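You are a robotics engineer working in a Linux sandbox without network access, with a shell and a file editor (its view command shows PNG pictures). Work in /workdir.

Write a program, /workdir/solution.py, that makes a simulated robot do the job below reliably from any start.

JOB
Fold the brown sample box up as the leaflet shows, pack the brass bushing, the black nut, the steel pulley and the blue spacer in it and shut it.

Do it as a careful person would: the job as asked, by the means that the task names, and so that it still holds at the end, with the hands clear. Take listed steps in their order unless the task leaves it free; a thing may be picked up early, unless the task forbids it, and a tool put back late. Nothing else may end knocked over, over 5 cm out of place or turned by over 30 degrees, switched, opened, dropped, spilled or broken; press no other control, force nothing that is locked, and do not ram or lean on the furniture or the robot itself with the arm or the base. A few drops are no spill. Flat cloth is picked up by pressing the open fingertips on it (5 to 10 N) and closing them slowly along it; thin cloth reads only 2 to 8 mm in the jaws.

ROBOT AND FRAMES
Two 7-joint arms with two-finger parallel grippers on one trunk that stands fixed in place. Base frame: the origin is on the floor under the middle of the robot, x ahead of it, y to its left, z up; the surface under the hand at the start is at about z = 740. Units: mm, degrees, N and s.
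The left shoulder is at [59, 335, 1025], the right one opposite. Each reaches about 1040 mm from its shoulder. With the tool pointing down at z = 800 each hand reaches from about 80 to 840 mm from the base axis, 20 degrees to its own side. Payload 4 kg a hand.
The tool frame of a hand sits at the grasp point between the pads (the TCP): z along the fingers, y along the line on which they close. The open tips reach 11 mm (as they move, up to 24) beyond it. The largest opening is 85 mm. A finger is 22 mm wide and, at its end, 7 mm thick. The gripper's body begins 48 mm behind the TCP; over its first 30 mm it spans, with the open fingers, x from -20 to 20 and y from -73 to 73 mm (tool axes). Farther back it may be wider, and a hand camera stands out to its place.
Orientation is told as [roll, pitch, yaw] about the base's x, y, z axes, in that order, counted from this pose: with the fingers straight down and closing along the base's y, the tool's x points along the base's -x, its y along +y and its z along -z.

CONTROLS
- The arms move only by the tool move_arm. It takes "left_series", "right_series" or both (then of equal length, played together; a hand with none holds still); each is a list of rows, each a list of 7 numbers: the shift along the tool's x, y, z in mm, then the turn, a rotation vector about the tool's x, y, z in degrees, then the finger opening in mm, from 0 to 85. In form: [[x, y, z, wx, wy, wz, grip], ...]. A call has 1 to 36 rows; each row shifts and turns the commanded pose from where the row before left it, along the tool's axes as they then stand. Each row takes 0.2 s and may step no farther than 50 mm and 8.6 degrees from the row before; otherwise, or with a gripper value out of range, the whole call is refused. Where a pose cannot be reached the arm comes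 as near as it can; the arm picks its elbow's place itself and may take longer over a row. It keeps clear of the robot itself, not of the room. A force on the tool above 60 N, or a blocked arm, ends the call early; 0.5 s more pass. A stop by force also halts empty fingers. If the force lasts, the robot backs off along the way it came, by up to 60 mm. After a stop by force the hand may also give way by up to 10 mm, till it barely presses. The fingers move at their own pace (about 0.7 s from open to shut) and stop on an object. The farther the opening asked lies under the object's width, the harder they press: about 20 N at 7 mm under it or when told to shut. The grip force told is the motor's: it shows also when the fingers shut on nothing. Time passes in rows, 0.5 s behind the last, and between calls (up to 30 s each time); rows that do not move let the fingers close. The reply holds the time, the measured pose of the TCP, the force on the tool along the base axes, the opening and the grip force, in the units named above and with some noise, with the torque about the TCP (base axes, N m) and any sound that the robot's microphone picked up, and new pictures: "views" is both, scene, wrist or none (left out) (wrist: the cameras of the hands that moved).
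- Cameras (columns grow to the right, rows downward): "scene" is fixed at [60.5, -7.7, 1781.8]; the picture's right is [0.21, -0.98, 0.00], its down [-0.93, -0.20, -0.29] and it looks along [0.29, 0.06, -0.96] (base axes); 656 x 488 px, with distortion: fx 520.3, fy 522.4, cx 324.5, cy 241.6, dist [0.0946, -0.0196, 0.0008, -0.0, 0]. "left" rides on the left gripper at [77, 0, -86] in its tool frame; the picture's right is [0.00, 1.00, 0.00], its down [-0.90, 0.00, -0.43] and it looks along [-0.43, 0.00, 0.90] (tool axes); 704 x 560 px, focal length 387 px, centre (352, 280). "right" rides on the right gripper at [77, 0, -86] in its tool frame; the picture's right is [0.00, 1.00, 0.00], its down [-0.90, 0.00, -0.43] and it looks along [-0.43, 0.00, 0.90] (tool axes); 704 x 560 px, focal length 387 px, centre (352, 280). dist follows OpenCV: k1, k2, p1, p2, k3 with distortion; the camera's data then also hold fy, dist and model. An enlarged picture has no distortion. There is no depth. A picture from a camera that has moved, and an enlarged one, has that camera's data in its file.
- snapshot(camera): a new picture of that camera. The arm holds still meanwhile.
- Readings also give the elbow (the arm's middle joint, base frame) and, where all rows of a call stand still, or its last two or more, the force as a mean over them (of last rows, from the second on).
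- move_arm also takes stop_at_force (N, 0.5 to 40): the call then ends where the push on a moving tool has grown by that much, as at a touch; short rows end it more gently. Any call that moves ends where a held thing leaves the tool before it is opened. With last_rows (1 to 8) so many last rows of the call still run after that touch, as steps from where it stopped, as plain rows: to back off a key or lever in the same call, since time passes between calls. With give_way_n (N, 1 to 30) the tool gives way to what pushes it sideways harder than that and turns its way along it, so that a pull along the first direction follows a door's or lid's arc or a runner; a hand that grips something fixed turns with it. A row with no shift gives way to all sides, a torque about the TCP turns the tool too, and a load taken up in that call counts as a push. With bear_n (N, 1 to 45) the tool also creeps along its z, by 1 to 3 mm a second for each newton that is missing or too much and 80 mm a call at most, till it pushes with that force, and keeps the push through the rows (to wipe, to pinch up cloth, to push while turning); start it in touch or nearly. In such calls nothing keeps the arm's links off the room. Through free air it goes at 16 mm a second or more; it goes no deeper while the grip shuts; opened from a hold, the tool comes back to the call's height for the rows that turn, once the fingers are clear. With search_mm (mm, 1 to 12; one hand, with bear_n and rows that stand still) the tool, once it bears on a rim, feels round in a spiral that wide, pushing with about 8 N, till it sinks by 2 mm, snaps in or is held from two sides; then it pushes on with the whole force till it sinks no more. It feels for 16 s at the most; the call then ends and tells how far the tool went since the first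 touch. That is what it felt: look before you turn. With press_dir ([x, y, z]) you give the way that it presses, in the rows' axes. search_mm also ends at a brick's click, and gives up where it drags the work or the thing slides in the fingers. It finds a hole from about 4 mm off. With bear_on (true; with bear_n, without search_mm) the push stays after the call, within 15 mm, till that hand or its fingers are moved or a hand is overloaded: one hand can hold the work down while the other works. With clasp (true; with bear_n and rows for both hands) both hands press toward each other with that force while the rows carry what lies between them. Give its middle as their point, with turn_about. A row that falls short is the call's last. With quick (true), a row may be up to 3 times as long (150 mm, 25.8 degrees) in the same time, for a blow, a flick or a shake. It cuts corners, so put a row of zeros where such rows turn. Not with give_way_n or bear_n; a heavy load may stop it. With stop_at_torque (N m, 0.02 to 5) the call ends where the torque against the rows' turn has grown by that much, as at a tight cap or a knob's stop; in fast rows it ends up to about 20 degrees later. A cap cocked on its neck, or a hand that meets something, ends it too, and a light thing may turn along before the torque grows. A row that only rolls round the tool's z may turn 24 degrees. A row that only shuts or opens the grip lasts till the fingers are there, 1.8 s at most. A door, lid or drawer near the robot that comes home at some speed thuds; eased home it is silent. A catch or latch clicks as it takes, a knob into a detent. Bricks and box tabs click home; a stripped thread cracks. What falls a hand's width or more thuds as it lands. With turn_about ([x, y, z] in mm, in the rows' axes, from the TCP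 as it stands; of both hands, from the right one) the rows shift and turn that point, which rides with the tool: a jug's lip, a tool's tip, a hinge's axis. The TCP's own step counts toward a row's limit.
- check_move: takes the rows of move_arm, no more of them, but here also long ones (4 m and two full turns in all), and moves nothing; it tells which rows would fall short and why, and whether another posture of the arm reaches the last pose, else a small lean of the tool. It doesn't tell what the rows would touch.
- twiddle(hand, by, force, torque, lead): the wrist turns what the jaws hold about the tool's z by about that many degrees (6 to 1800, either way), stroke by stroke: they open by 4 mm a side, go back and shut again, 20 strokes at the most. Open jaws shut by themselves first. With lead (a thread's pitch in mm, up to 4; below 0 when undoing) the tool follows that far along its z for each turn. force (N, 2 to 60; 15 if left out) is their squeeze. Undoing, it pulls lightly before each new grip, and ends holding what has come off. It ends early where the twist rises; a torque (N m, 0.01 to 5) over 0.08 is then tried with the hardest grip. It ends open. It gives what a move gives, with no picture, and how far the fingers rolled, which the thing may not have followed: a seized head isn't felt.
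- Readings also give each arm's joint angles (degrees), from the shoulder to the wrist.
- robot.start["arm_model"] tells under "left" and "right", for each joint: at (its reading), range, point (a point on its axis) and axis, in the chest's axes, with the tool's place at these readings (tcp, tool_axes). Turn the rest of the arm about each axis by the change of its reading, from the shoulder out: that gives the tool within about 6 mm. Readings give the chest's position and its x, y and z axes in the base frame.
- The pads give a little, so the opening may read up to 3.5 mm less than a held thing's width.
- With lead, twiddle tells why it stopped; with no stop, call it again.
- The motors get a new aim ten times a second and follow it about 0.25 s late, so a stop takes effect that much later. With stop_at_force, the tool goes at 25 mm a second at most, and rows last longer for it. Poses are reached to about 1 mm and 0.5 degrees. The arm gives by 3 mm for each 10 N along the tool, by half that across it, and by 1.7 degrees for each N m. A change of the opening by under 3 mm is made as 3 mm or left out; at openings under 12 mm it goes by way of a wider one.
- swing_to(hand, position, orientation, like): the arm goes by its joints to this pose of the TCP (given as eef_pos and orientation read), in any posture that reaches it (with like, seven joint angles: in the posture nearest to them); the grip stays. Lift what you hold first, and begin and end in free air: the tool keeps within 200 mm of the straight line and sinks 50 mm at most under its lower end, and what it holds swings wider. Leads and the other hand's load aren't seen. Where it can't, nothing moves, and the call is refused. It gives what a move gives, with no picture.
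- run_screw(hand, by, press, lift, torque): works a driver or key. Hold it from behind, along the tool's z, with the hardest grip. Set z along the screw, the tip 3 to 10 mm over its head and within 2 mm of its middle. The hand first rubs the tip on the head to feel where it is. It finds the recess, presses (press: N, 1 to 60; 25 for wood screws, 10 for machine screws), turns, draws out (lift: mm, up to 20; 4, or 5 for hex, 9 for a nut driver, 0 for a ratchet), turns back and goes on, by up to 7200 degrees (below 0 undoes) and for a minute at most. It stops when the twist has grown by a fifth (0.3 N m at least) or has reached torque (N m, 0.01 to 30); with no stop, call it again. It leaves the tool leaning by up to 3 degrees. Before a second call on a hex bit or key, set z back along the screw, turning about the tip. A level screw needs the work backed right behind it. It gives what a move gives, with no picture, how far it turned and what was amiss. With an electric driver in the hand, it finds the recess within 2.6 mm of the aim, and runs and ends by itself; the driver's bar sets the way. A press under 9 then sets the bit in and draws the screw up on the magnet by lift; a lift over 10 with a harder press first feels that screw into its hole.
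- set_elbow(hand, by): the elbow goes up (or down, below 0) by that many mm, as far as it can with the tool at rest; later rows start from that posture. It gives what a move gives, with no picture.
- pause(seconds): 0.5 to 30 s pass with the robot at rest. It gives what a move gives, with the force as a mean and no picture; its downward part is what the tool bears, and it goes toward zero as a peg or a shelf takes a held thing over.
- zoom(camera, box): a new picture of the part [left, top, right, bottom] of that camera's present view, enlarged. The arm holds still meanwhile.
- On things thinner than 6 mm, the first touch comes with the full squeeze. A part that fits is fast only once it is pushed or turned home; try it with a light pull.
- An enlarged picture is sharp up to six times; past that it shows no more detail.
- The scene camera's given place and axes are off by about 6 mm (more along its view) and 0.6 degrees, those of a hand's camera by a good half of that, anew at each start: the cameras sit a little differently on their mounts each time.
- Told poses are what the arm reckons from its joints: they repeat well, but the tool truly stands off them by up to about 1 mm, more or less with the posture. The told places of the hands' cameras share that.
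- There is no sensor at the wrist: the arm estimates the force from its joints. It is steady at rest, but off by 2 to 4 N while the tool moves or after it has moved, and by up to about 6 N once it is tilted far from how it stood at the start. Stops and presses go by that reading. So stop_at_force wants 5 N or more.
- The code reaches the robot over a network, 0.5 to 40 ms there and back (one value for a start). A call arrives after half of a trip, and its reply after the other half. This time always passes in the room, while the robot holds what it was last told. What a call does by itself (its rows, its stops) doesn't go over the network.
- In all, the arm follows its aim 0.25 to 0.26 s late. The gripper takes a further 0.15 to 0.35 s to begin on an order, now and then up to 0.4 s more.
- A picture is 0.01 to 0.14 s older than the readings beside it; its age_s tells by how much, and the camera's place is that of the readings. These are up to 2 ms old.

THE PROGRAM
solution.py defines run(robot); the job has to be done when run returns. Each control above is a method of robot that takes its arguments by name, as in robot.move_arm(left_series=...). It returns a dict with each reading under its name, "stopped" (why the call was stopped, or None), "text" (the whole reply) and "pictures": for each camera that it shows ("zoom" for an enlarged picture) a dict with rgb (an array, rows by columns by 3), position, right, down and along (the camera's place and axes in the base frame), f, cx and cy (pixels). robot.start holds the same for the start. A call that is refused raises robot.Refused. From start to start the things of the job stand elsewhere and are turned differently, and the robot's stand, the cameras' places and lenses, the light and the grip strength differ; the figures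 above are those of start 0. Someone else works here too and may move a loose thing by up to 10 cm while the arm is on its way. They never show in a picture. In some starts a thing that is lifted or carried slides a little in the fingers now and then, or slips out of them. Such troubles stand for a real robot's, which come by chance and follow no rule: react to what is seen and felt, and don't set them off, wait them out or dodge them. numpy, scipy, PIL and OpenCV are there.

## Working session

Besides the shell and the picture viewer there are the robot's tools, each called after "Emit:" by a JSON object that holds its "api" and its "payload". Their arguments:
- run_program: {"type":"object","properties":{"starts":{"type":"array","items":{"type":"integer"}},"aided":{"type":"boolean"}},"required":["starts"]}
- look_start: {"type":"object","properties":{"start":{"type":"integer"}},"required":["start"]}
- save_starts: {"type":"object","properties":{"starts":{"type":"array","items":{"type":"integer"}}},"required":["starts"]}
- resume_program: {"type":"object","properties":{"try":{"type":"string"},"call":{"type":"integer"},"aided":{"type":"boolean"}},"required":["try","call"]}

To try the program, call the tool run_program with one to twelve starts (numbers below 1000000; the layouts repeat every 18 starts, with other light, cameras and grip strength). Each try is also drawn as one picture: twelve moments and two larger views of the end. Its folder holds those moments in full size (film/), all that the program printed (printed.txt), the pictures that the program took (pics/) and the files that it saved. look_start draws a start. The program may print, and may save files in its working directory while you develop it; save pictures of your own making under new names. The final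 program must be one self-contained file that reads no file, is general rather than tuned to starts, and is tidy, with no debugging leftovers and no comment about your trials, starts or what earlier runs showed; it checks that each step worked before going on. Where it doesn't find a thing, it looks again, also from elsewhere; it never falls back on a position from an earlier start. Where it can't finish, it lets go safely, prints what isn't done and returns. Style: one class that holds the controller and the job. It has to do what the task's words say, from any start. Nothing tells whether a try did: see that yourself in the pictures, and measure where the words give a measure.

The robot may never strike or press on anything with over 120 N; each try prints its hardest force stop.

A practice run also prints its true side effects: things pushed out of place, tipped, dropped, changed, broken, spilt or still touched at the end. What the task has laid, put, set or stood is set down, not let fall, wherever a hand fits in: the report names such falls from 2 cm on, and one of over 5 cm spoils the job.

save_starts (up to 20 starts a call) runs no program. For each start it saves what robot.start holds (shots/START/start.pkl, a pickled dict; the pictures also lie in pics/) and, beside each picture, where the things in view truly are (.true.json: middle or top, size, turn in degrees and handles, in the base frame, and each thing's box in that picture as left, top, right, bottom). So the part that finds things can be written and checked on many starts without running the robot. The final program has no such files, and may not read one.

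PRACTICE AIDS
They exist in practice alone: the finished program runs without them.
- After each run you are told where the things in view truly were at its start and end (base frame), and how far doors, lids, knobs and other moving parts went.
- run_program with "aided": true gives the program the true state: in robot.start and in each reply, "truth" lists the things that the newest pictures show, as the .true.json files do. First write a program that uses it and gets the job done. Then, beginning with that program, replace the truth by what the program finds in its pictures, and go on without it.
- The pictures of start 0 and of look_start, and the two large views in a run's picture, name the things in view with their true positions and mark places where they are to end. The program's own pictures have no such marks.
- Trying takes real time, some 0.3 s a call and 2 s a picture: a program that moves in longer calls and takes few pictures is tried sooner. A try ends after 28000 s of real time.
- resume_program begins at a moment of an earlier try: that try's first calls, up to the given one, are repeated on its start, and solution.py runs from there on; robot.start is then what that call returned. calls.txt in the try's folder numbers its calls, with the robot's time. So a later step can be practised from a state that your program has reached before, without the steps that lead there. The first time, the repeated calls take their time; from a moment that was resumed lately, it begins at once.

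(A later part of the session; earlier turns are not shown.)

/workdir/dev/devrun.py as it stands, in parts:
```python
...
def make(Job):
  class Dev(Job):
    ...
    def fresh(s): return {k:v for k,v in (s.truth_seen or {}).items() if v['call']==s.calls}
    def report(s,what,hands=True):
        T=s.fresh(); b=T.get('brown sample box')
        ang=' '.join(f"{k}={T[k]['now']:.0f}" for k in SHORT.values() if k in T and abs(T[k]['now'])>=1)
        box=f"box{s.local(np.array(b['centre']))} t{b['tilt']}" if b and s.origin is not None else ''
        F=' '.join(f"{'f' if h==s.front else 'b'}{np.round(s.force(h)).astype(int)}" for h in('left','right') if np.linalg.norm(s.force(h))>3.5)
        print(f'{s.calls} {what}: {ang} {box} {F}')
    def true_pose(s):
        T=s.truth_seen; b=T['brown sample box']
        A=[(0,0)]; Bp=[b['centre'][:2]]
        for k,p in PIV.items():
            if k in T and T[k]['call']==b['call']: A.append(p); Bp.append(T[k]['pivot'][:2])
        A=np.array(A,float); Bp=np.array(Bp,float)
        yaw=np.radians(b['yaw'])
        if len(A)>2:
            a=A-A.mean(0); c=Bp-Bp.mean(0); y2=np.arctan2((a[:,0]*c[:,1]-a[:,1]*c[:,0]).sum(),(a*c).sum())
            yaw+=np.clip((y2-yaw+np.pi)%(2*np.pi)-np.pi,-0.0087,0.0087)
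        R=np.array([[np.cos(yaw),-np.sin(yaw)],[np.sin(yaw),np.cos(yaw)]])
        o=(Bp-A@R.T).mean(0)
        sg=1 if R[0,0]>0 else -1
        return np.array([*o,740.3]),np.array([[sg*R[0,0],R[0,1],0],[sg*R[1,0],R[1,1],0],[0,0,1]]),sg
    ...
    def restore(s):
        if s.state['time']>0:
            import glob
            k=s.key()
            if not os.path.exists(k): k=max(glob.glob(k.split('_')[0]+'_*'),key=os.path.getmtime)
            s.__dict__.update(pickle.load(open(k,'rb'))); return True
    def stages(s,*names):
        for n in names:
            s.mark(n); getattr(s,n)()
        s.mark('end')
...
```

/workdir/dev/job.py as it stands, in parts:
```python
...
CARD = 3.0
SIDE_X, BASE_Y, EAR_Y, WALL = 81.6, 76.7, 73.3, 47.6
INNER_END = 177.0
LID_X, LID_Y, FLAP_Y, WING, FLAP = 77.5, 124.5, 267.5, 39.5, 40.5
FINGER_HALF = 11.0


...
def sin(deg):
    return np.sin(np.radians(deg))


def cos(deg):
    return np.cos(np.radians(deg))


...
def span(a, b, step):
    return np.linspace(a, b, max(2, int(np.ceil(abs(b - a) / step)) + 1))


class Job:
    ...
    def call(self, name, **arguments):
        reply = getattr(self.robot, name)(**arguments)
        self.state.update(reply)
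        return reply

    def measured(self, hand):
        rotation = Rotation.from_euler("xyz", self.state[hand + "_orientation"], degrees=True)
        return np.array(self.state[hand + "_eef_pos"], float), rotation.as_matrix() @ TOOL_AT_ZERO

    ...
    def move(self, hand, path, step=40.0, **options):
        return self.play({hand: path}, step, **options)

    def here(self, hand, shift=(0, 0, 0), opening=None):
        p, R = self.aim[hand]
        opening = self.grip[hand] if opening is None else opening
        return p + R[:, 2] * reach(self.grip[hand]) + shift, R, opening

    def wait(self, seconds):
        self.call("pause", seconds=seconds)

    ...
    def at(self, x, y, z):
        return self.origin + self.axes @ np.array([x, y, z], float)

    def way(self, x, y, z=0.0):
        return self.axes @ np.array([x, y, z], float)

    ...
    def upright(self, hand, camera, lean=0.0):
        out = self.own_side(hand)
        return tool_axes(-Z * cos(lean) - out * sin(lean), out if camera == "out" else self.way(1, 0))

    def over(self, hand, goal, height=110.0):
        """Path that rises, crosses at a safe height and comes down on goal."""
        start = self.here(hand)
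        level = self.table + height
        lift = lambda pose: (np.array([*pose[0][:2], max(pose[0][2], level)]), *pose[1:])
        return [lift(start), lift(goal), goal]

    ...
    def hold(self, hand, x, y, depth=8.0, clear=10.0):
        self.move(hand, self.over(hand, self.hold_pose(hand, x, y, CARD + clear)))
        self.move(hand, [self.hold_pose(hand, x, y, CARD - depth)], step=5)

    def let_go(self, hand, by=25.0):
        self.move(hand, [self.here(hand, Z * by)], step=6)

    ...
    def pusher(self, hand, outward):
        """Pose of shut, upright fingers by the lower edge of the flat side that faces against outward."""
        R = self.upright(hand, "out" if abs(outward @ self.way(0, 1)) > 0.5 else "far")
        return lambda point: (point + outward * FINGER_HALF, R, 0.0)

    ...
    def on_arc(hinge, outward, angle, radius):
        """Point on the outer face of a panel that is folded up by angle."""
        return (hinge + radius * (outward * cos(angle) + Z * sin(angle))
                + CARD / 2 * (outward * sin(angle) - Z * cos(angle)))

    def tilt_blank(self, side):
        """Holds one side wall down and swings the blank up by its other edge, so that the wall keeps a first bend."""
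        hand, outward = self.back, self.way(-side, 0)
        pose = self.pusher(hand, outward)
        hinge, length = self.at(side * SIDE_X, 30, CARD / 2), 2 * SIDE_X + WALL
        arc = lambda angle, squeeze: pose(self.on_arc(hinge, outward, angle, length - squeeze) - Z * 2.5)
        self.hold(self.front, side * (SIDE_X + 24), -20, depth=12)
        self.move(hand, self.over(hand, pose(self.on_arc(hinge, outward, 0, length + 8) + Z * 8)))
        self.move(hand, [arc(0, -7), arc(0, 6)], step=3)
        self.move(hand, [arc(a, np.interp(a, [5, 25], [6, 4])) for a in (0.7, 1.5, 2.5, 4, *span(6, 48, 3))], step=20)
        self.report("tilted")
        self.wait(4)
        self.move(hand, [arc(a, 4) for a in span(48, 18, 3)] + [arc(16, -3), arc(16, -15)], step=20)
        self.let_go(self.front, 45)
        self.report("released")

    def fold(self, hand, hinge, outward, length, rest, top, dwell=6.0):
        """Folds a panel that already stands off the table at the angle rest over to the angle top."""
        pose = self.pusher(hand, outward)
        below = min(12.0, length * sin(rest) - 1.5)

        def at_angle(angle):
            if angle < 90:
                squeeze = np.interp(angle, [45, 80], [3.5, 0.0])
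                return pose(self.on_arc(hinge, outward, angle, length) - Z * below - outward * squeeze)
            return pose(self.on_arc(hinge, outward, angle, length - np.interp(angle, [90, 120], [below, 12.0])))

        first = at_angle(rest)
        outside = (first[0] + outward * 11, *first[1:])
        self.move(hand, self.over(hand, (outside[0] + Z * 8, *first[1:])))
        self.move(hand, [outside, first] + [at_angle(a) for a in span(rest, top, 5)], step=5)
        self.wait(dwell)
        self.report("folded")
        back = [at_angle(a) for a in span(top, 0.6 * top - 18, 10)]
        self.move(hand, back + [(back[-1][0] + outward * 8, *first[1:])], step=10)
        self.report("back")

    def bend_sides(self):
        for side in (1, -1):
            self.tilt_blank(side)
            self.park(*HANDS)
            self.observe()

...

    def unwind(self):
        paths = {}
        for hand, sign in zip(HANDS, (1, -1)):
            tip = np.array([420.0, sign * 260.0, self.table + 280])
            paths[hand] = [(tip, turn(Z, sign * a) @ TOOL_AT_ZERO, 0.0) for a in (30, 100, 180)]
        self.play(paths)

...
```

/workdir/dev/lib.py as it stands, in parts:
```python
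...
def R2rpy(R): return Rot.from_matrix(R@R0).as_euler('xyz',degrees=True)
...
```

Emit:
{"api": "resume_program", "payload": {"try": "018_start12", "call": 8, "aided": true}}

```text
start 12: the program ran to its end; ended at 31 s after 15 calls; force stops 0; side effects: sample box left side is still touched; picture: runs/022_start12/film.png
truly, at the start (base frame, mm): brown sample box middle [414.0, 45.0, 741.0], turned -178.0 degrees; brass bushing middle [615.0, 244.0, 750.0], turned 145.0 degrees; brown sample box inside top [414.0, 43.0, 743.0], turned -178.0 degrees; black nut middle [607.0, 132.0, 748.0], turned -98.0 degrees; steel pulley middle [294.0, -296.0, 749.0], turned -67.0 degrees; blue spacer middle [400.0, -359.0, 749.0], turned 98.0 degrees; brown sample box lid flap middle [422.0, -242.0, 741.0], turned to 0.0 degrees (shut 90.0, open 0.0); brown sample box left front ear middle [517.0, 150.0, 741.0], turned to -0.0 degrees (shut 90.0, open 0.0); brown sample box left lid wing middle [515.0, -152.0, 741.0], turned to 0.0 degrees (shut 90.0, open 0.0); brown sample box lid middle [419.0, -151.0, 741.0], turned to 0.0 degrees (shut 90.0, open 0.0); brown sample box inner wall middle [410.0, 200.0, 741.0], turned to 0.0 degrees (shut 90.0, open 0.0); brown sample box wall top middle [411.0, 173.0, 741.0], turned to -0.0 degrees (shut 90.0, open 0.0); brown sample box front wall middle [411.0, 146.0, 741.0], turned to -0.0 degrees (shut 90.0, open 0.0); brown sample box right lid wing middle [324.0, -157.0, 741.0], turned to 0.0 degrees (shut 90.0, open 0.0); brown sample box left side middle [520.0, 48.0, 741.0], turned to -0.0 degrees (shut 90.0, open 0.0); brown sample box back wall middle [417.0, -56.0, 741.0], turned to -0.0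 degrees (shut 90.0, open 0.0)
truly, at the end (base frame, mm): brown sample box middle [421.0, 58.0, 742.0], turned -179.0 degrees; brown sample box inside top [421.0, 56.0, 743.0], turned -179.0 degrees; black nut middle [607.0, 132.0, 748.0], turned -98.0 degrees; brown sample box left side middle [526.0, 59.0, 741.0], turned to -0.0 degrees (shut 90.0, open 0.0); brown sample box left front ear middle [525.0, 162.0, 742.0], turned to 0.2 degrees (shut 90.0, open 0.0); brown sample box left back ear middle [527.0, -41.0, 742.0], turned to 0.1 degrees (shut 90.0, open 0.0); brown sample box front wall middle [419.0, 159.0, 742.0], turned to 0.4 degrees (shut 90.0, open 0.0); brown sample box wall top middle [419.0, 186.0, 742.0], turned to -0.0 degrees (shut 90.0, open 0.0); brown sample box back wall middle [422.0, -43.0, 742.0], turned to 0.1 degrees (shut 90.0, open 0.0); brown sample box inner wall middle [418.0, 213.0, 742.0], turned to -0.0 degrees (shut 90.0, open 0.0); brown sample box right side middle [315.0, 56.0, 742.0], turned to 0.5 degrees (shut 90.0, open 0.0); brown sample box right back ear middle [317.0, -44.0, 742.0], turned to -0.1 degrees (shut 90.0, open 0.0); brown sample box left lid wing middle [519.0, -140.0, 742.0], turned to 1.2 degrees (shut 90.0, open 0.0); brown sample box right front ear middle [314.0, 159.0, 742.0], turned to -0.0 degrees (shut 90.0, open 0.0); leaflet middle [747.0, -17.0, 873.0], turned -91.0 degrees; brown sample box lid middle [423.0, -139.0, 742.0], turned to -0.1 degrees (shut 90.0, open 0.0)
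truly, parts that move: brown sample box lid flap turns from 90 (shut) to 0 (open) degrees: 0 at the start, 0 to 0.1 on the way, 0.1 at the end; brown sample box left front ear turns from 90 (shut) to 0 (open) degrees: -0 at the start, -0 to 0.2 on the way, 0.2 at the end; brown sample box left lid wing turns from 90 (shut) to 0 (open) degrees: 0 at the start, 0 to 1.2 on the way, 1.2 at the end; brown sample box lid turns from 90 (shut) to 0 (open) degrees: 0 at the start, -0.1 to 0 on the way, -0.1 at the end; brown sample box inner wall turns from 90 (shut) to 0 (open) degrees: 0 at the start, 0 to 0 on the way, -0 at the end; brown sample box wall top turns from 90 (shut) to 0 (open) degrees: -0 at the start, -0 to -0 on the way, -0 at the end; brown sample box front wall turns from 90 (shut) to 0 (open) degrees: -0 at the start, -0 to 0.8 on the way, 0.4 at the end; brown sample box right lid wing turns from 90 (shut) to 0 (open) degrees: 0 at the start, 0 to 0.2 on the way, 0.2 at the end
13 in tip[-139.2   30.4    0.1] aim[-134.2   30.    -2.5] F[-8.7 -0.3  7.6]:  box[ 0.7 -0.3  0.7] t0 f[-4  3 20] b[-9  0  8]
15 4 tip[-137.1   31.6   11.5] aim[-133.8   30.    11.8] F[-3.6 -0.3  0.2]: Ls=3 bw=1 box[2.7 0.7 5.7] t3 f[-4  3 19] b[-4  0  0]
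17 15.0 tip[-131.6   31.5   50.2] aim[-128.6   30.    50.8] F[-3.8  0.1 -0.4]: Ls=13 Rs=3 bw=4 box[ 4.7  0.7 19.7] t13 f[-3  3 19] b[-4  0  0]
19 27.0 tip[-114.9   30.3   92.9] aim[-114.3   30.    91.5] F[0.3 0.1 0.4]:  box[2.7 0.7 1.7] t0 f[-3  2 19]
21 39.0 tip[-91.8  30.6 129.4] aim[-91.1  30.  128. ] F[-0.1  0.2 -0.5]: Lw=1 box[2.7 0.7 1.7] t0 f[-3  2 19]
23 48.0 tip[-69.5  30.7 152.5] aim[-68.9  30.  151.7] F[0.9 0.4 0.7]: Lw=1 box[2.7 0.7 1.7] t0 f[-3  2 19]
```

```bash
cd /workdir; python - <<'E'
s=open('dev/job.py').read()
old=s[s.index("    def tilt_blank"):s.index("    def fold(self")]
new='''    def tilt_blank(self, side, bend):
        """Holds one side wall down and swings the blank up by the other, which stands at the angle bend."""
        hand, outward = self.back, self.way(-side, 0)
        pose = self.pusher(hand, outward)
        hinge = self.at(side * SIDE_X, 20, CARD / 2)
        run, rise = 2 * SIDE_X + WALL * cos(bend), WALL * sin(bend)
        length, rest = np.hypot(run, rise), np.degrees(np.arctan2(rise, run))
        below, push = (2.5, [9, 9]) if rise < 6 else (min(rise - 1, 12), [6, 3])

        def arc(angle, squeeze=None):
            squeeze = np.interp(angle, [15, 35], push) if squeeze is None else squeeze
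            return pose(self.on_arc(hinge, outward, rest + angle, length - squeeze) - Z * below)

        self.hold(self.front, side * (SIDE_X + 24), -20, depth=13)
        self.move(hand, self.over(hand, pose(self.on_arc(hinge, outward, rest, length + 8) + Z * 8)))
        self.move(hand, [arc(0, -7), arc(0)], step=3)
        self.move(hand, [arc(a) for a in (0.7, 1.5, 2.5, 4, *span(6, 45, 3))], step=20)
        self.report("tilted")
        self.wait(4)
        self.move(hand, [arc(a, 4) for a in span(45, 18, 3)] + [arc(14, -3), arc(14, -15)], step=20)
        self.let_go(self.front, 45)
        self.report("released")

'''
s=s.replace(old,new).replace("self.tilt_blank(side)\n","self.tilt_blank(side, self.angle('side', -side))\n")
open('dev/job.py','w').write(s)
E
```

```text
(no output)
```

Emit:
{"api": "resume_program", "payload": {"try": "018_start12", "call": 8, "aided": true}}

```text
start 12: the program ran to its end; ended at 32 s after 15 calls; force stops 0; side effects: sample box left side is still touched; picture: runs/023_start12/film.png
truly, at the start (base frame, mm): brown sample box middle [414.0, 45.0, 741.0], turned -178.0 degrees; brass bushing middle [615.0, 244.0, 750.0], turned 145.0 degrees; brown sample box inside top [414.0, 43.0, 743.0], turned -178.0 degrees; black nut middle [607.0, 132.0, 748.0], turned -98.0 degrees; steel pulley middle [294.0, -296.0, 749.0], turned -67.0 degrees; blue spacer middle [400.0, -359.0, 749.0], turned 98.0 degrees; brown sample box lid flap middle [422.0, -242.0, 741.0], turned to 0.0 degrees (shut 90.0, open 0.0); brown sample box left front ear middle [517.0, 150.0, 741.0], turned to -0.0 degrees (shut 90.0, open 0.0); brown sample box left lid wing middle [515.0, -152.0, 741.0], turned to 0.0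 degrees (shut 90.0, open 0.0); brown sample box lid middle [419.0, -151.0, 741.0], turned to 0.0 degrees (shut 90.0, open 0.0); brown sample box inner wall middle [410.0, 200.0, 741.0], turned to 0.0 degrees (shut 90.0, open 0.0); brown sample box wall top middle [411.0, 173.0, 741.0], turned to -0.0 degrees (shut 90.0, open 0.0); brown sample box front wall middle [411.0, 146.0, 741.0], turned to -0.0 degrees (shut 90.0, open 0.0); brown sample box right lid wing middle [324.0, -157.0, 741.0], turned to 0.0 degrees (shut 90.0, open 0.0); brown sample box left side middle [520.0, 48.0, 741.0], turned to -0.0 degrees (shut 90.0, open 0.0); brown sample box back wall middle [417.0, -56.0, 741.0], turned to -0.0 degrees (shut 90.0, open 0.0)
truly, at the end (base frame, mm): brown sample box middle [421.0, 58.0, 742.0], turned -179.0 degrees; brown sample box inside top [421.0, 56.0, 743.0], turned -179.0 degrees; black nut middle [607.0, 132.0, 748.0], turned -98.0 degrees; brown sample box left side middle [527.0, 59.0, 741.0], turned to -0.0 degrees (shut 90.0, open 0.0); brown sample box left front ear middle [525.0, 162.0, 742.0], turned to 0.2 degrees (shut 90.0, open 0.0); brown sample box left back ear middle [528.0, -41.0, 742.0], turned to 0.1 degrees (shut 90.0, open 0.0); brown sample box front wall middle [419.0, 158.0, 742.0], turned to 0.4 degrees (shut 90.0, open 0.0); brown sample box wall top middle [419.0, 186.0, 742.0], turned to -0.0 degrees (shut 90.0, open 0.0); brown sample box back wall middle [423.0, -43.0, 742.0], turned to 0.4 degrees (shut 90.0, open 0.0); brown sample box inner wall middle [418.0, 213.0, 742.0], turned to -0.0 degrees (shut 90.0, open 0.0); brown sample box right side middle [315.0, 56.0, 742.0], turned to 0.5 degrees (shut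 90.0, open 0.0); brown sample box right back ear middle [317.0, -44.0, 742.0], turned to -0.1 degrees (shut 90.0, open 0.0); brown sample box left lid wing middle [520.0, -140.0, 742.0], turned to 1.2 degrees (shut 90.0, open 0.0); brown sample box right front ear middle [314.0, 158.0, 742.0], turned to -0.1 degrees (shut 90.0, open 0.0); leaflet middle [747.0, -17.0, 873.0], turned -91.0 degrees; brown sample box lid middle [424.0, -139.0, 742.0], turned to -0.5 degrees (shut 90.0, open 0.0)
truly, parts that move: brown sample box lid flap turns from 90 (shut) to 0 (open) degrees: 0 at the start, 0 to 0.1 on the way, 0.1 at the end; brown sample box left front ear turns from 90 (shut) to 0 (open) degrees: -0 at the start, -0 to 0.2 on the way, 0.2 at the end; brown sample box left lid wing turns from 90 (shut) to 0 (open) degrees: 0 at the start, 0 to 1.2 on the way, 1.2 at the end; brown sample box lid turns from 90 (shut) to 0 (open) degrees: 0 at the start, -0.5 to 0 on the way, -0.5 at the end; brown sample box inner wall turns from 90 (shut) to 0 (open) degrees: 0 at the start, 0 to 0 on the way, -0 at the end; brown sample box wall top turns from 90 (shut) to 0 (open) degrees: -0 at the start, -0 to -0 on the way, -0 at the end; brown sample box front wall turns from 90 (shut) to 0 (open) degrees: -0 at the start, -0 to 0.8 on the way, 0.4 at the end; brown sample box right lid wing turns from 90 (shut) to 0 (open) degrees: 0 at the start, 0 to 0.2 on the way, 0.2 at the end
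13 in tip[-138.5   30.7    0.4] aim[-134.2   30.    -2.5] F[-8.7  0.1  7.4]:  box[0.7 0.7 0.7] t0 f[-5  2 19] b[-9  0  7]
15 4 tip[-136.5   32.3   11.3] aim[-133.8   30.    11.8] F[-5.6 -0.5  2. ]: Ls=3 bw=1 box[2.7 0.7 5.7] t3 f[-3  2 19] b[-6  0  2]
17 15.0 tip[-130.6   32.    50.3] aim[-128.6   30.    50.8] F[-4.8  1.  -0.5]: Ls=13 Rs=3 bw=4 box[ 4.7  0.7 19.7] t13 f[-3  1 19] b[-5  1  0]
19 27.0 tip[-114.7   30.2   91.9] aim[-114.3   30.    91.5] F[ 1.1  0.3 -0.4]:  box[2.7 0.7 1.7] t0 f[-3  1 18]
21 39.0 tip[-90.7  30.1 129. ] aim[-91.1  30.  128. ] F[-0.3  1.  -0.2]: Lw=1 box[2.7 0.7 1.7] t0 f[-3  1 18]
23 48.0 tip[-69.   31.  152.4] aim[-68.9  30.  151.7] F[-0.8  0.4  0.7]: Lw=1 box[2.7 0.7 1.7] t0 f[-3  1 19]
```

```bash
cd /workdir; cat > dev/go.sh <<'E'
#!/bin/bash
# usage: go.sh stage1 stage2 ...
l=$(printf "'%s'," "$@")
cat > /workdir/solution.py <<F
import sys; sys.path.insert(0,'/workdir/dev')
import job, devrun
def run(robot):
    j=devrun.make(job.Job)(robot); j.restore()
    j.stages($l)
F
E
chmod +x dev/go.sh; dev/go.sh bend_sides fold_sides fold_ears
```

```text
(no output)
```

Emit:
{"api": "resume_program", "payload": {"try": "018_start12", "call": 8, "aided": true}}

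```text
start 12: the program ran to its end; ended at 215 s after 64 calls; force stops 0; side effects: none; picture: runs/024_start12/film.png
truly, at the start (base frame, mm): brown sample box middle [414.0, 45.0, 741.0], turned -178.0 degrees; brass bushing middle [615.0, 244.0, 750.0], turned 145.0 degrees; brown sample box inside top [414.0, 43.0, 743.0], turned -178.0 degrees; black nut middle [607.0, 132.0, 748.0], turned -98.0 degrees; steel pulley middle [294.0, -296.0, 749.0], turned -67.0 degrees; blue spacer middle [400.0, -359.0, 749.0], turned 98.0 degrees; brown sample box lid flap middle [422.0, -242.0, 741.0], turned to 0.0 degrees (shut 90.0, open 0.0); brown sample box left front ear middle [517.0, 150.0, 741.0], turned to -0.0 degrees (shut 90.0, open 0.0); brown sample box left lid wing middle [515.0, -152.0, 741.0], turned to 0.0 degrees (shut 90.0, open 0.0); brown sample box lid middle [419.0, -151.0, 741.0], turned to 0.0 degrees (shut 90.0, open 0.0); brown sample box inner wall middle [410.0, 200.0, 741.0], turned to 0.0 degrees (shut 90.0, open 0.0); brown sample box wall top middle [411.0, 173.0, 741.0], turned to -0.0 degrees (shut 90.0, open 0.0); brown sample box front wall middle [411.0, 146.0, 741.0], turned to -0.0 degrees (shut 90.0, open 0.0); brown sample box right lid wing middle [324.0, -157.0, 741.0], turned to 0.0 degrees (shut 90.0, open 0.0); brown sample box left side middle [520.0, 48.0, 741.0], turned to -0.0 degrees (shut 90.0, open 0.0); brown sample box back wall middle [417.0, -56.0, 741.0], turned to -0.0 degrees (shut 90.0, open 0.0)
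truly, at the end (base frame, mm): brown sample box middle [426.0, 57.0, 742.0], turned -177.0 degrees; brass bushing middle [615.0, 244.0, 750.0], turned 145.0 degrees; brown sample box inside top [426.0, 56.0, 743.0], turned -177.0 degrees; black nut middle [607.0, 132.0, 748.0], turned -98.0 degrees; steel pulley middle [294.0, -296.0, 749.0], turned -67.0 degrees; blue spacer middle [400.0, -359.0, 749.0], turned 98.0 degrees; brown sample box lid middle [436.0, -139.0, 742.0], turned to -0.1 degrees (shut 90.0, open 0.0); brown sample box inner wall middle [419.0, 212.0, 742.0], turned to 0.0 degrees (shut 90.0, open 0.0); brown sample box wall top middle [420.0, 185.0, 742.0], turned to 0.0 degrees (shut 90.0, open 0.0); brown sample box lid flap middle [440.0, -229.0, 742.0], turned to 0.1 degrees (shut 90.0, open 0.0); brown sample box front wall middle [421.0, 158.0, 742.0], turned to -0.0 degrees (shut 90.0, open 0.0); brown sample box right lid wing middle [341.0, -146.0, 742.0], turned to 1.3 degrees (shut 90.0, open 0.0); brown sample box left front ear middle [482.0, 133.0, 772.0], turned to 90.6 degrees (shut 90.0, open 0.0); brown sample box right front ear middle [364.0, 127.0, 772.0], turned to 91.8 degrees (shut 90.0, open 0.0); brown sample box left lid wing middle [531.0, -137.0, 742.0], turned to 1.2 degrees (shut 90.0, open 0.0); brown sample box back wall middle [431.0, -43.0, 742.0], turned to 0.0 degrees (shut 90.0, open 0.0)
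truly, parts that move: brown sample box lid flap turns from 90 (shut) to 0 (open) degrees: 0 at the start, 0 to 0.1 on the way, 0.1 at the end; brown sample box left front ear turns from 90 (shut) to 0 (open) degrees: -0 at the start, -0.4 to 154.7 on the way, 90.6 at the end; brown sample box left lid wing turns from 90 (shut) to 0 (open) degrees: 0 at the start, 0 to 1.4 on the way, 1.2 at the end; brown sample box lid turns from 90 (shut) to 0 (open) degrees: 0 at the start, -0.1 to 0 on the way, -0.1 at the end; brown sample box inner wall turns from 90 (shut) to 0 (open) degrees: 0 at the start, 0 to 0 on the way, 0 at the end; brown sample box wall top turns from 90 (shut) to 0 (open) degrees: -0 at the start, -0 to -0 on the way, 0 at the end; brown sample box front wall turns from 90 (shut) to 0 (open) degrees: -0 at the start, -0 to 3.6 on the way, -0 at the end; brown sample box right lid wing turns from 90 (shut) to 0 (open) degrees: 0 at the start, 0 to 1.4 on the way, 1.3 at the end
== bend_sides @call 8 t=14
13 tilted: Ls=41 Rs=9 fw=1 bw=13 box[24.7  0.9 54.7] t41 f[-1  2 19] b[-10  -2   6]
16 released: Ls=15 Rs=1 box[2.7 1.7 1.7] t0 
18 seen: Lw=1 box[-0.3 -0.   1.7] t0 
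23 tilted: Ls=33 Rs=41 fw=4 bw=13 box[-19.3   0.6  54.7] t41 f[-4  3 37]
26 released: Ls=20 Rs=15 box[-0.3 -0.   1.7] t0 
28 seen: Lw=1 Rw=1 box[-0.3 -0.   1.7] t0 
== fold_sides @call 28 t=70
33 folded: Ls=134 Rs=16 box[-0.4  1.   0.7] t0 f[-3  2 18] b[ 1 -2  4]
34 back: Ls=78 Rs=16 box[-0.4  1.   0.7] t0 f[-3  2 19]
37 seen: Lw=1 Rw=1 box[-0.   0.3  1.7] t0 
42 folded: Ls=78 Rs=133 box[2.  0.4 0.7] t0 f[-1  0 15] b[-2  2  4]
43 back: Ls=78 Rs=78 box[2.  0.4 0.7] t0 f[-1  0 15]
46 seen: Rw=1 box[ 0.  -0.3  1.7] t0 
== fold_ears @call 46 t=130
51 ear over: Ls=75 Rs=78 Lbe=153 box[ 0.  -0.3  0.7] t0 f[-3  1 17]
52 ear back: Ls=75 Rs=78 Lbe=96 Lw=1 box[ 0.  -0.3  0.7] t0 f[-3  2 18]
55 ear over: Ls=75 Rs=74 Lbe=90 Rbe=160 box[ 3.  -1.3  0.7] t0 f[ 0  3 16]
56 ear back: Ls=75 Rs=74 Lbe=90 Rbe=96 Rw=1 box[ 3.  -1.3  0.7] t0 f[ 0  3 17]
59 seen: Lw=1 Rw=1 box[0.3 0.3 0.7] t0 
64 ear over: Ls=76 Rs=74 Lfe=154 Lbe=90 Rbe=94 box[0.3 0.3 0.7] t0 b[-4  0 17]
65 ear back: Ls=76 Rs=74 Lfe=98 Lbe=90 Rbe=94 box[0.3 0.3 0.7] t0 f[-3 -3  2] b[-4  0 17]
68 ear over: Ls=76 Rs=76 Lfe=91 Rfe=156 Lbe=90 Rbe=94 box[ 0.4 -0.7  0.7] t0 b[-4  1 17]
69 ear back: Ls=76 Rs=76 Lfe=91 Rfe=98 Lbe=90 Rbe=94 box[ 0.4 -0.7  0.7] t0 b[-3  1 16]
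72 seen: Lfe=91 Rfe=92 Lw=1 Rw=1 box[-0.3  0.3  1.7] t0 
== end @call 72 t=215
```

```bash
cd /workdir; python - <<'E'
s=open('dev/job.py').read()
s=s.replace("FINGER_HALF = 11.0\n","FINGER_HALF, FINGER_THICK = 11.0, 6.0\nFRONT, WALL_TOP, INNER = 48.0, 6.8, 45.5\n")
s=s.replace("    def unwind(self):",'''    def lift_edge(self, hand, hinge, outward, length, top, dwell=3.0, squeeze=8.0):
        """Lifts a flat panel by friction on its cut edge, so that its crease keeps a first bend."""
        pose = self.pusher(hand, outward)
        arc = lambda angle, inward: pose(self.on_arc(hinge, outward, angle, length - inward) - Z * 2.5)
        rise = lambda mm: np.degrees(mm / length)
        self.move(hand, self.over(hand, pose(self.on_arc(hinge, outward, 0, length + 8) + Z * 8)))
        self.move(hand, [arc(0, -7), arc(0, squeeze)], step=3)
        angles = [rise(2.5), rise(5), *span(rise(9), top, rise(6))]
        self.move(hand, [arc(a, squeeze) for a in angles], step=20)
        self.report("lifted")
        self.wait(dwell)
        self.move(hand, [arc(a, squeeze - 3) for a in span(top, 0.5 * top, rise(8))] + [arc(0.5 * top - 3, -12)], step=6)
        self.report("released")

    def bend_front(self):
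        self.hold(self.back, 0, 30, depth=10)
        self.lift_edge(self.front, self.at(0, -BASE_Y, CARD / 2), self.way(0, -1), INNER_END - BASE_Y, 42)

    def roll_front(self):
        hand, R = self.front, self.upright(self.front, "far")
        along = lambda angle: np.array([-cos(angle), sin(angle)])

        def pose(wall, roll, gap=0.0):
            angle = wall + roll
            hinge = np.array([-BASE_Y, CARD / 2]) + FRONT * along(wall) + WALL_TOP * along(wall + roll / 2)
            face = hinge + (CARD / 2 + gap) * along(angle - 90)
            if angle < 90:
                y, z = face + INNER * along(angle) - [0, 12]
            else:
                y, z = face + (INNER - 12) * along(angle)
            pad = y - FINGER_THICK * np.interp(angle, [170, 190], [1, 0])
            outer = -BASE_Y - CARD / 2 - np.interp(angle, [195, 215], [14, 0])
            opening = max(pad - outer, 45.0 if angle < 180 else 0.0)
            return self.at(0, pad - opening / 2, z), R, opening

        wall, roll = self.angle("fw"), self.angle("wt") + self.angle("iw")
        first = pose(wall, roll)
        outside = (first[0] + self.way(0, -12), *first[1:])
        self.move(hand, self.over(hand, outside, 125))
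        self.move(hand, [pose(a, roll) for a in span(wall, 92, 4)], step=10)
        self.report("wall up")
        for a, b in ((roll, 45), (45, 90), (90, 120), (120, 150), (150, 180)):
            self.move(hand, [pose(np.interp(r, [90, 130], [92, 90]), r) for r in span(a, b, 4)], step=10)
            self.peek(f"roll {b}")
        self.move(hand, [self.here(hand, opening=4)] * 5)
        self.peek("pinched")
        self.move(hand, [self.here(hand, opening=30)] * 4)
        self.move(hand, [self.here(hand, Z * 80)])
        self.peek("open")

    def unwind(self):''')
open('dev/job.py','w').write(s)
s=open('dev/devrun.py').read()
s=s.replace("    def true_pose(s):","""    def peek(s,what,*cams):
        T={}
        for c in cams or ('scene',s.front):
            s.call('snapshot',camera=c); T.update(s.fresh())
        for v in T.values(): v['call']=s.calls
        s.report(what+' w=%.1f'%s.state[s.front+'_width'])
    def true_pose(s):""")
open('dev/devrun.py','w').write(s)
E
dev/go.sh bend_front roll_front
```

```text
(no output)
```

Emit:
{"api": "resume_program", "payload": {"try": "024_start12", "call": 72, "aided": true}}

```text
start 12: the program ran to its end; ended at 264 s after 31 calls; force stops 0; side effects: sample box is still touched; picture: runs/025_start12/film.png
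truly, at the start (base frame, mm): brown sample box middle [414.0, 45.0, 741.0], turned -178.0 degrees; brass bushing middle [615.0, 244.0, 750.0], turned 145.0 degrees; brown sample box inside top [414.0, 43.0, 743.0], turned -178.0 degrees; black nut middle [607.0, 132.0, 748.0], turned -98.0 degrees; steel pulley middle [294.0, -296.0, 749.0], turned -67.0 degrees; blue spacer middle [400.0, -359.0, 749.0], turned 98.0 degrees; brown sample box lid flap middle [422.0, -242.0, 741.0], turned to 0.0 degrees (shut 90.0, open 0.0); brown sample box left front ear middle [517.0, 150.0, 741.0], turned to -0.0 degrees (shut 90.0, open 0.0); brown sample box left lid wing middle [515.0, -152.0, 741.0], turned to 0.0 degrees (shut 90.0, open 0.0); brown sample box lid middle [419.0, -151.0, 741.0], turned to 0.0 degrees (shut 90.0, open 0.0); brown sample box inner wall middle [410.0, 200.0, 741.0], turned to 0.0 degrees (shut 90.0, open 0.0); brown sample box wall top middle [411.0, 173.0, 741.0], turned to -0.0 degrees (shut 90.0, open 0.0); brown sample box front wall middle [411.0, 146.0, 741.0], turned to -0.0 degrees (shut 90.0, open 0.0); brown sample box right lid wing middle [324.0, -157.0, 741.0], turned to 0.0 degrees (shut 90.0, open 0.0); brown sample box left side middle [520.0, 48.0, 741.0], turned to -0.0 degrees (shut 90.0, open 0.0); brown sample box back wall middle [417.0, -56.0, 741.0], turned to -0.0 degrees (shut 90.0, open 0.0)
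truly, at the end (base frame, mm): brown sample box middle [427.0, 57.0, 741.0], turned -177.0 degrees; brass bushing middle [615.0, 244.0, 750.0], turned 145.0 degrees; brown sample box inside top [428.0, 55.0, 743.0], turned -177.0 degrees; black nut middle [607.0, 132.0, 748.0], turned -98.0 degrees; steel pulley middle [294.0, -296.0, 749.0], turned -67.0 degrees; brown sample box right back ear middle [370.0, -18.0, 771.0], turned to 94.0 degrees (shut 90.0, open 0.0); brown sample box left back ear middle [493.0, -13.0, 771.0], turned to 89.9 degrees (shut 90.0, open 0.0); brown sample box back wall middle [433.0, -44.0, 741.0], turned to 0.1 degrees (shut 90.0, open 0.0); brown sample box right side middle [340.0, 52.0, 765.0], turned to 76.3 degrees (shut 90.0, open 0.0); brown sample box left side middle [515.0, 61.0, 765.0], turned to 75.6 degrees (shut 90.0, open 0.0); brown sample box right front ear middle [365.0, 126.0, 772.0], turned to 91.8 degrees (shut 90.0, open 0.0); brown sample box left front ear middle [483.0, 132.0, 772.0], turned to 90.6 degrees (shut 90.0, open 0.0); brown sample box front wall middle [422.0, 157.0, 743.0], turned to 4.7 degrees (shut 90.0, open 0.0); brown sample box wall top middle [421.0, 184.0, 746.0], turned to 11.5 degrees (shut 90.0, open 0.0); brown sample box inner wall middle [419.0, 210.0, 754.0], turned to -0.5 degrees (shut 90.0, open 0.0); brown sample box lid middle [438.0, -139.0, 742.0], turned to -0.1 degrees (shut 90.0, open 0.0)
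truly, parts that move: brown sample box lid flap turns from 90 (shut) to 0 (open) degrees: 0 at the start, 0 to 0.1 on the way, 0.1 at the end; brown sample box left front ear turns from 90 (shut) to 0 (open) degrees: -0 at the start, -0.4 to 154.7 on the way, 90.6 at the end; brown sample box left lid wing turns from 90 (shut) to 0 (open) degrees: 0 at the start, 0 to 1.4 on the way, 1.2 at the end; brown sample box lid turns from 90 (shut) to 0 (open) degrees: 0 at the start, -0.1 to 0 on the way, -0.1 at the end; brown sample box inner wall turns from 90 (shut) to 0 (open) degrees: 0 at the start, -0.5 to 14.4 on the way, -0.5 at the end; brown sample box wall top turns from 90 (shut) to 0 (open) degrees: -0 at the start, -0 to 30.2 on the way, 11.5 at the end; brown sample box front wall turns from 90 (shut) to 0 (open) degrees: -0 at the start, -0 to 17.3 on the way, 4.7 at the end; brown sample box right lid wing turns from 90 (shut) to 0 (open) degrees: 0 at the start, 0 to 1.4 on the way, 1.3 at the end
== bend_front @call 72 t=215
77 lifted: Ls=76 Rs=76 Lfe=91 Rfe=92 Lbe=90 Rbe=94 fw=17 wt=30 iw=14 box[0.6 1.4 0.7] t0 f[-1  5  2] b[-2 -2 20]
79 released: Ls=76 Rs=76 Lfe=91 Rfe=92 Lbe=90 Rbe=94 fw=6 wt=13 box[0.6 1.4 0.7] t0 b[-2 -2 21]
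== roll_front @call 79 t=236
81 wall up: Ls=76 Rs=76 Lfe=91 Rfe=92 Lbe=90 Rbe=94 fw=5 wt=12 box[0.6 1.4 0.7] t0 b[-2 -1 20]
84 roll 45 w=44.7: Ls=76 Rs=76 Lfe=91 Rfe=92 Lbe=90 Rbe=94 fw=5 wt=12 box[0.6 1.4 0.7] t0 b[-2 -1 20]
87 roll 90 w=51.9: Ls=76 Rs=76 Lfe=91 Rfe=92 Lbe=90 Rbe=94 fw=5 wt=12 box[0.6 1.4 0.7] t0 b[-2 -1 20]
90 roll 120 w=40.8: Ls=76 Rs=76 Lfe=91 Rfe=92 Lbe=90 Rbe=94 fw=5 wt=12 box[0.6 1.4 0.7] t0 b[-2 -1 20]
93 roll 150 w=25.5: Ls=76 Rs=76 Lfe=91 Rfe=92 Lbe=90 Rbe=94 fw=5 wt=12 box[0.6 1.4 0.7] t0 b[-2 -1 20]
96 roll 180 w=9.3: Ls=76 Rs=76 Lfe=91 Rfe=92 Lbe=90 Rbe=94 fw=5 wt=12 box[0.6 1.4 0.7] t0 b[-2 -1 20]
99 pinched w=4.8: Ls=76 Rs=76 Lfe=91 Rfe=92 Lbe=90 Rbe=94 fw=5 wt=12 box[0.7 0.4 0.7] t0 b[-2 -1 20]
103 open w=29.7: Ls=76 Rs=76 Lfe=91 Rfe=92 Lbe=90 Rbe=94 fw=5 wt=12 box[0.7 0.4 0.7] t0 b[-2 -1 20]
== end @call 103 t=264
```

```bash
cd /workdir; python - <<'E'
s=open('dev/job.py').read()
s=s.replace("INNER_END - BASE_Y, 42)","INNER_END - BASE_Y, 42, squeeze=5.5)")
old=s[s.index("    def roll_front"):s.index("    def unwind")]
new='''    def roll_front(self):
        hand = self.front
        along = lambda angle: np.array([-cos(angle), sin(angle)])

        def pose(wall, roll, radius=31.0):
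            angle = wall + roll
            hinge = np.array([-BASE_Y, CARD / 2]) + FRONT * along(wall) + WALL_TOP * along(wall + roll / 2)
            y, z = hinge + CARD / 2 * along(angle - 90) + radius * along(angle)
            lean = np.interp(roll, [0, 90, 160], [35, 20, 0])
            across = np.array([cos(lean), sin(lean)])
            y, z = (y, z) - across * FINGER_THICK * np.interp(angle + lean, [170, 190], [1, 0])
            outer = -BASE_Y - CARD / 2 - np.interp(roll, [70, 110], [10, 0])
            opening = min((y - outer) / cos(lean), 0.7 * roll) if roll > 0 else 0.0
            y, z = (y, z) - across * opening / 2
            return self.at(0, y, max(z, 4)), self.upright(hand, "far", lean), max(opening, 0.0)

        self.move(hand, self.over(hand, pose(0, 0, 62), 70))
        self.move(hand, [pose(0, 0, 40)] + [pose(a, 0) for a in span(6, 30, 4)], step=6)
        self.peek("wall 30")
        self.move(hand, [pose(a, 0) for a in span(30, 90, 4)], step=10)
        self.peek("wall up")
        for a, b in ((0, 45), (45, 90), (90, 120), (120, 150), (150, 180)):
            self.move(hand, [pose(90, r) for r in span(a, b, 4)], step=10)
            self.peek(f"roll {b}")
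        self.move(hand, [self.here(hand, opening=4)] * 5)
        self.peek("pinched")
        self.move(hand, [self.here(hand, opening=30)] * 4)
        self.move(hand, [self.here(hand, Z * 80)])
        self.peek("open")

'''
s=s.replace(old,new)
open('dev/job.py','w').write(s)
E
dev/go.sh bend_front roll_front
```

```text
(no output)
```

Emit:
{"api": "resume_program", "payload": {"try": "024_start12", "call": 72, "aided": true}}

```text
start 12: the program ran to its end; ended at 267 s after 36 calls; force stops 0; side effects: sample box is still touched; picture: runs/026_start12/film.png
truly, at the start (base frame, mm): brown sample box middle [414.0, 45.0, 741.0], turned -178.0 degrees; brass bushing middle [615.0, 244.0, 750.0], turned 145.0 degrees; brown sample box inside top [414.0, 43.0, 743.0], turned -178.0 degrees; black nut middle [607.0, 132.0, 748.0], turned -98.0 degrees; steel pulley middle [294.0, -296.0, 749.0], turned -67.0 degrees; blue spacer middle [400.0, -359.0, 749.0], turned 98.0 degrees; brown sample box lid flap middle [422.0, -242.0, 741.0], turned to 0.0 degrees (shut 90.0, open 0.0); brown sample box left front ear middle [517.0, 150.0, 741.0], turned to -0.0 degrees (shut 90.0, open 0.0); brown sample box left lid wing middle [515.0, -152.0, 741.0], turned to 0.0 degrees (shut 90.0, open 0.0); brown sample box lid middle [419.0, -151.0, 741.0], turned to 0.0 degrees (shut 90.0, open 0.0); brown sample box inner wall middle [410.0, 200.0, 741.0], turned to 0.0 degrees (shut 90.0, open 0.0); brown sample box wall top middle [411.0, 173.0, 741.0], turned to -0.0 degrees (shut 90.0, open 0.0); brown sample box front wall middle [411.0, 146.0, 741.0], turned to -0.0 degrees (shut 90.0, open 0.0); brown sample box right lid wing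 middle [324.0, -157.0, 741.0], turned to 0.0 degrees (shut 90.0, open 0.0); brown sample box left side middle [520.0, 48.0, 741.0], turned to -0.0 degrees (shut 90.0, open 0.0); brown sample box back wall middle [417.0, -56.0, 741.0], turned to -0.0 degrees (shut 90.0, open 0.0)
truly, at the end (base frame, mm): brown sample box middle [427.0, 59.0, 741.0], turned -177.0 degrees; brass bushing middle [615.0, 244.0, 750.0], turned 145.0 degrees; brown sample box inside top [427.0, 57.0, 743.0], turned -177.0 degrees; black nut middle [607.0, 132.0, 748.0], turned -98.0 degrees; steel pulley middle [294.0, -296.0, 749.0], turned -67.0 degrees; brown sample box right back ear middle [370.0, -15.0, 771.0], turned to 94.0 degrees (shut 90.0, open 0.0); brown sample box left back ear middle [492.0, -11.0, 771.0], turned to 89.9 degrees (shut 90.0, open 0.0); brown sample box back wall middle [432.0, -42.0, 741.0], turned to 0.0 degrees (shut 90.0, open 0.0); brown sample box right side middle [340.0, 55.0, 765.0], turned to 76.3 degrees (shut 90.0, open 0.0); brown sample box left side middle [515.0, 63.0, 765.0], turned to 75.6 degrees (shut 90.0, open 0.0); brown sample box right front ear middle [365.0, 128.0, 772.0], turned to 91.8 degrees (shut 90.0, open 0.0); brown sample box left front ear middle [483.0, 135.0, 772.0], turned to 90.6 degrees (shut 90.0, open 0.0); brown sample box front wall middle [422.0, 159.0, 745.0], turned to 8.1 degrees (shut 90.0, open 0.0); brown sample box wall top middle [421.0, 186.0, 749.0], turned to 9.5 degrees (shut 90.0, open 0.0); brown sample box inner wall middle [420.0, 212.0, 758.0], turned to 0.8 degrees (shut 90.0, open 0.0); brown sample box lid middle [437.0, -137.0, 741.0], turned to -0.0 degrees (shut 90.0, open 0.0)
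truly, parts that move: brown sample box lid flap turns from 90 (shut) to 0 (open) degrees: 0 at the start, 0 to 0.1 on the way, 0.1 at the end; brown sample box left front ear turns from 90 (shut) to 0 (open) degrees: -0 at the start, -0 to 90.6 on the way, 90.6 at the end; brown sample box left lid wing turns from 90 (shut) to 0 (open) degrees: 0 at the start, 0 to 1.2 on the way, 1.2 at the end; brown sample box lid turns from 90 (shut) to 0 (open) degrees: 0 at the start, -0.1 to 0 on the way, -0 at the end; brown sample box inner wall turns from 90 (shut) to 0 (open) degrees: 0 at the start, 0 to 14.3 on the way, 0.8 at the end; brown sample box wall top turns from 90 (shut) to 0 (open) degrees: -0 at the start, -0 to 23.8 on the way, 9.5 at the end; brown sample box front wall turns from 90 (shut) to 0 (open) degrees: -0 at the start, -0 to 21.1 on the way, 8.1 at the end; brown sample box right lid wing turns from 90 (shut) to 0 (open) degrees: 0 at the start, 0 to 1.3 on the way, 1.3 at the end
== bend_front @call 72 t=215
77 lifted: Ls=76 Rs=76 Lfe=91 Rfe=92 Lbe=90 Rbe=94 fw=21 wt=24 iw=14 box[-0.3  0.3  0.7] t0 f[-2  5  2] b[-2  0 21]
79 released: Ls=76 Rs=76 Lfe=91 Rfe=92 Lbe=90 Rbe=94 fw=8 wt=10 box[0.7 0.4 0.7] t0 b[-2  1 21]
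== roll_front @call 79 t=236
  !elbow 80 [234.9, 523.1, 1355.0] [348.1, -239.9, 1318.2]
  !80 stopped in row 13 (left hand): the arm was blocked (upper arm on something outside); the c the left upper arm leant on something, up to 91 N
  !81 stopped in row 6 (left hand): the arm was blocked (upper arm on something outside); the co the left upper arm leant on something, up to 66 N
83 wall 30 w=0.0: Ls=76 Rs=76 Lfe=91 Rfe=92 Lbe=90 Rbe=94 fw=8 wt=10 box[ 0.7 -0.6  0.7] t0 b[1 2 4]
  !84 stopped in row 6 (left hand): the arm was blocked; the commanded pose is now the measured  the left upper arm leant on something, up to 57 N
86 wall up w=0.0: Ls=76 Rs=76 Lfe=91 Rfe=92 Lbe=90 Rbe=94 fw=8 wt=10 box[ 0.7 -1.6  0.7] t0 b[0 2 5]
89 roll 45 w=31.5: Ls=76 Rs=76 Lfe=91 Rfe=92 Lbe=90 Rbe=94 fw=8 wt=10 box[ 0.7 -1.6  0.7] t0 b[0 2 4]
92 roll 90 w=45.9: Ls=76 Rs=76 Lfe=91 Rfe=92 Lbe=90 Rbe=94 fw=8 wt=10 box[ 0.7 -1.6  0.7] t0 b[0 2 5]
95 roll 120 w=36.0: Ls=76 Rs=76 Lfe=91 Rfe=92 Lbe=90 Rbe=94 fw=8 wt=10 box[ 0.7 -1.6  0.7] t0 b[0 2 5]
98 roll 150 w=24.0: Ls=76 Rs=76 Lfe=91 Rfe=92 Lbe=90 Rbe=94 fw=8 wt=10 box[ 0.7 -1.6  0.7] t0 b[0 2 5]
101 roll 180 w=8.7: Ls=76 Rs=76 Lfe=91 Rfe=92 Lbe=90 Rbe=94 fw=8 wt=10 box[ 0.7 -1.6  0.7] t0 b[0 2 5]
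104 pinched w=3.3: Ls=76 Rs=76 Lfe=91 Rfe=92 Lbe=90 Rbe=94 fw=8 wt=10 box[ 0.7 -1.6  0.7] t0 b[0 2 5]
108 open w=30.0: Ls=76 Rs=76 Lfe=91 Rfe=92 Lbe=90 Rbe=94 fw=8 wt=10 box[ 0.7 -1.6  0.7] t0 b[0 2 5]
== end @call 108 t=267
```

```bash
cd /workdir; cat > solution.py <<'E'
import sys; sys.path.insert(0,'/workdir/dev')
import job, devrun, lib, pickle
from job import *
def run(robot):
    j=devrun.make(job.Job)(robot); j.restore()
    s=j; h='left'
    def st(w): print(w,s.state[h+'_eef_pos'],s.state[h+'_joint angles'],s.state[h+'_elbow'])
    st('start')
    print(robot.start.keys())
    P=lambda y,z,lean,cam='far': (np.array([420,y,740+z]),s.upright(h,cam,lean),0.0)
    s.move(h,[P(150,130,0)]); st('150 0')
    for k in range(3): s.move(h,[s.here(h)]*20); st('still')
    r=s.call('set_elbow',hand=h,by=100); st('up'); print(r['text'][-300:])
    for k in range(2): s.move(h,[s.here(h)]*20); st('still')
    for lean in (10,20,30,35,20,0):
        s.move(h,[P(150,130,lean)]); st(f'lean {lean}')
    m=pickle.load(open('/workdir/shots/0/start.pkl','rb'))['arm_model']; kin=lib.Kin(m[h])
    p,R=s.measured(h)
    q,e,pts=kin.ik(p,R,s.state[h+'_joint angles'],200)
    s.call('swing_to',hand=h,position=list(map(float,p)),orientation=list(map(float,lib.R2rpy(R))),like=list(map(float,q))); print(q); st('swung')
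    s.aim[h]=s.measured(h)
    for k in range(2): s.move(h,[s.here(h)]*20); st('still')
    for lean in (10,20,30,35,20,0):
        s.move(h,[P(150,130,lean)]); st(f'lean {lean}')
    r=s.call('check_move',left_series=[[0,30,0,10,0,0,0]]); print(r['text'], [k for k in r])
E
```

```text
(no output)
```

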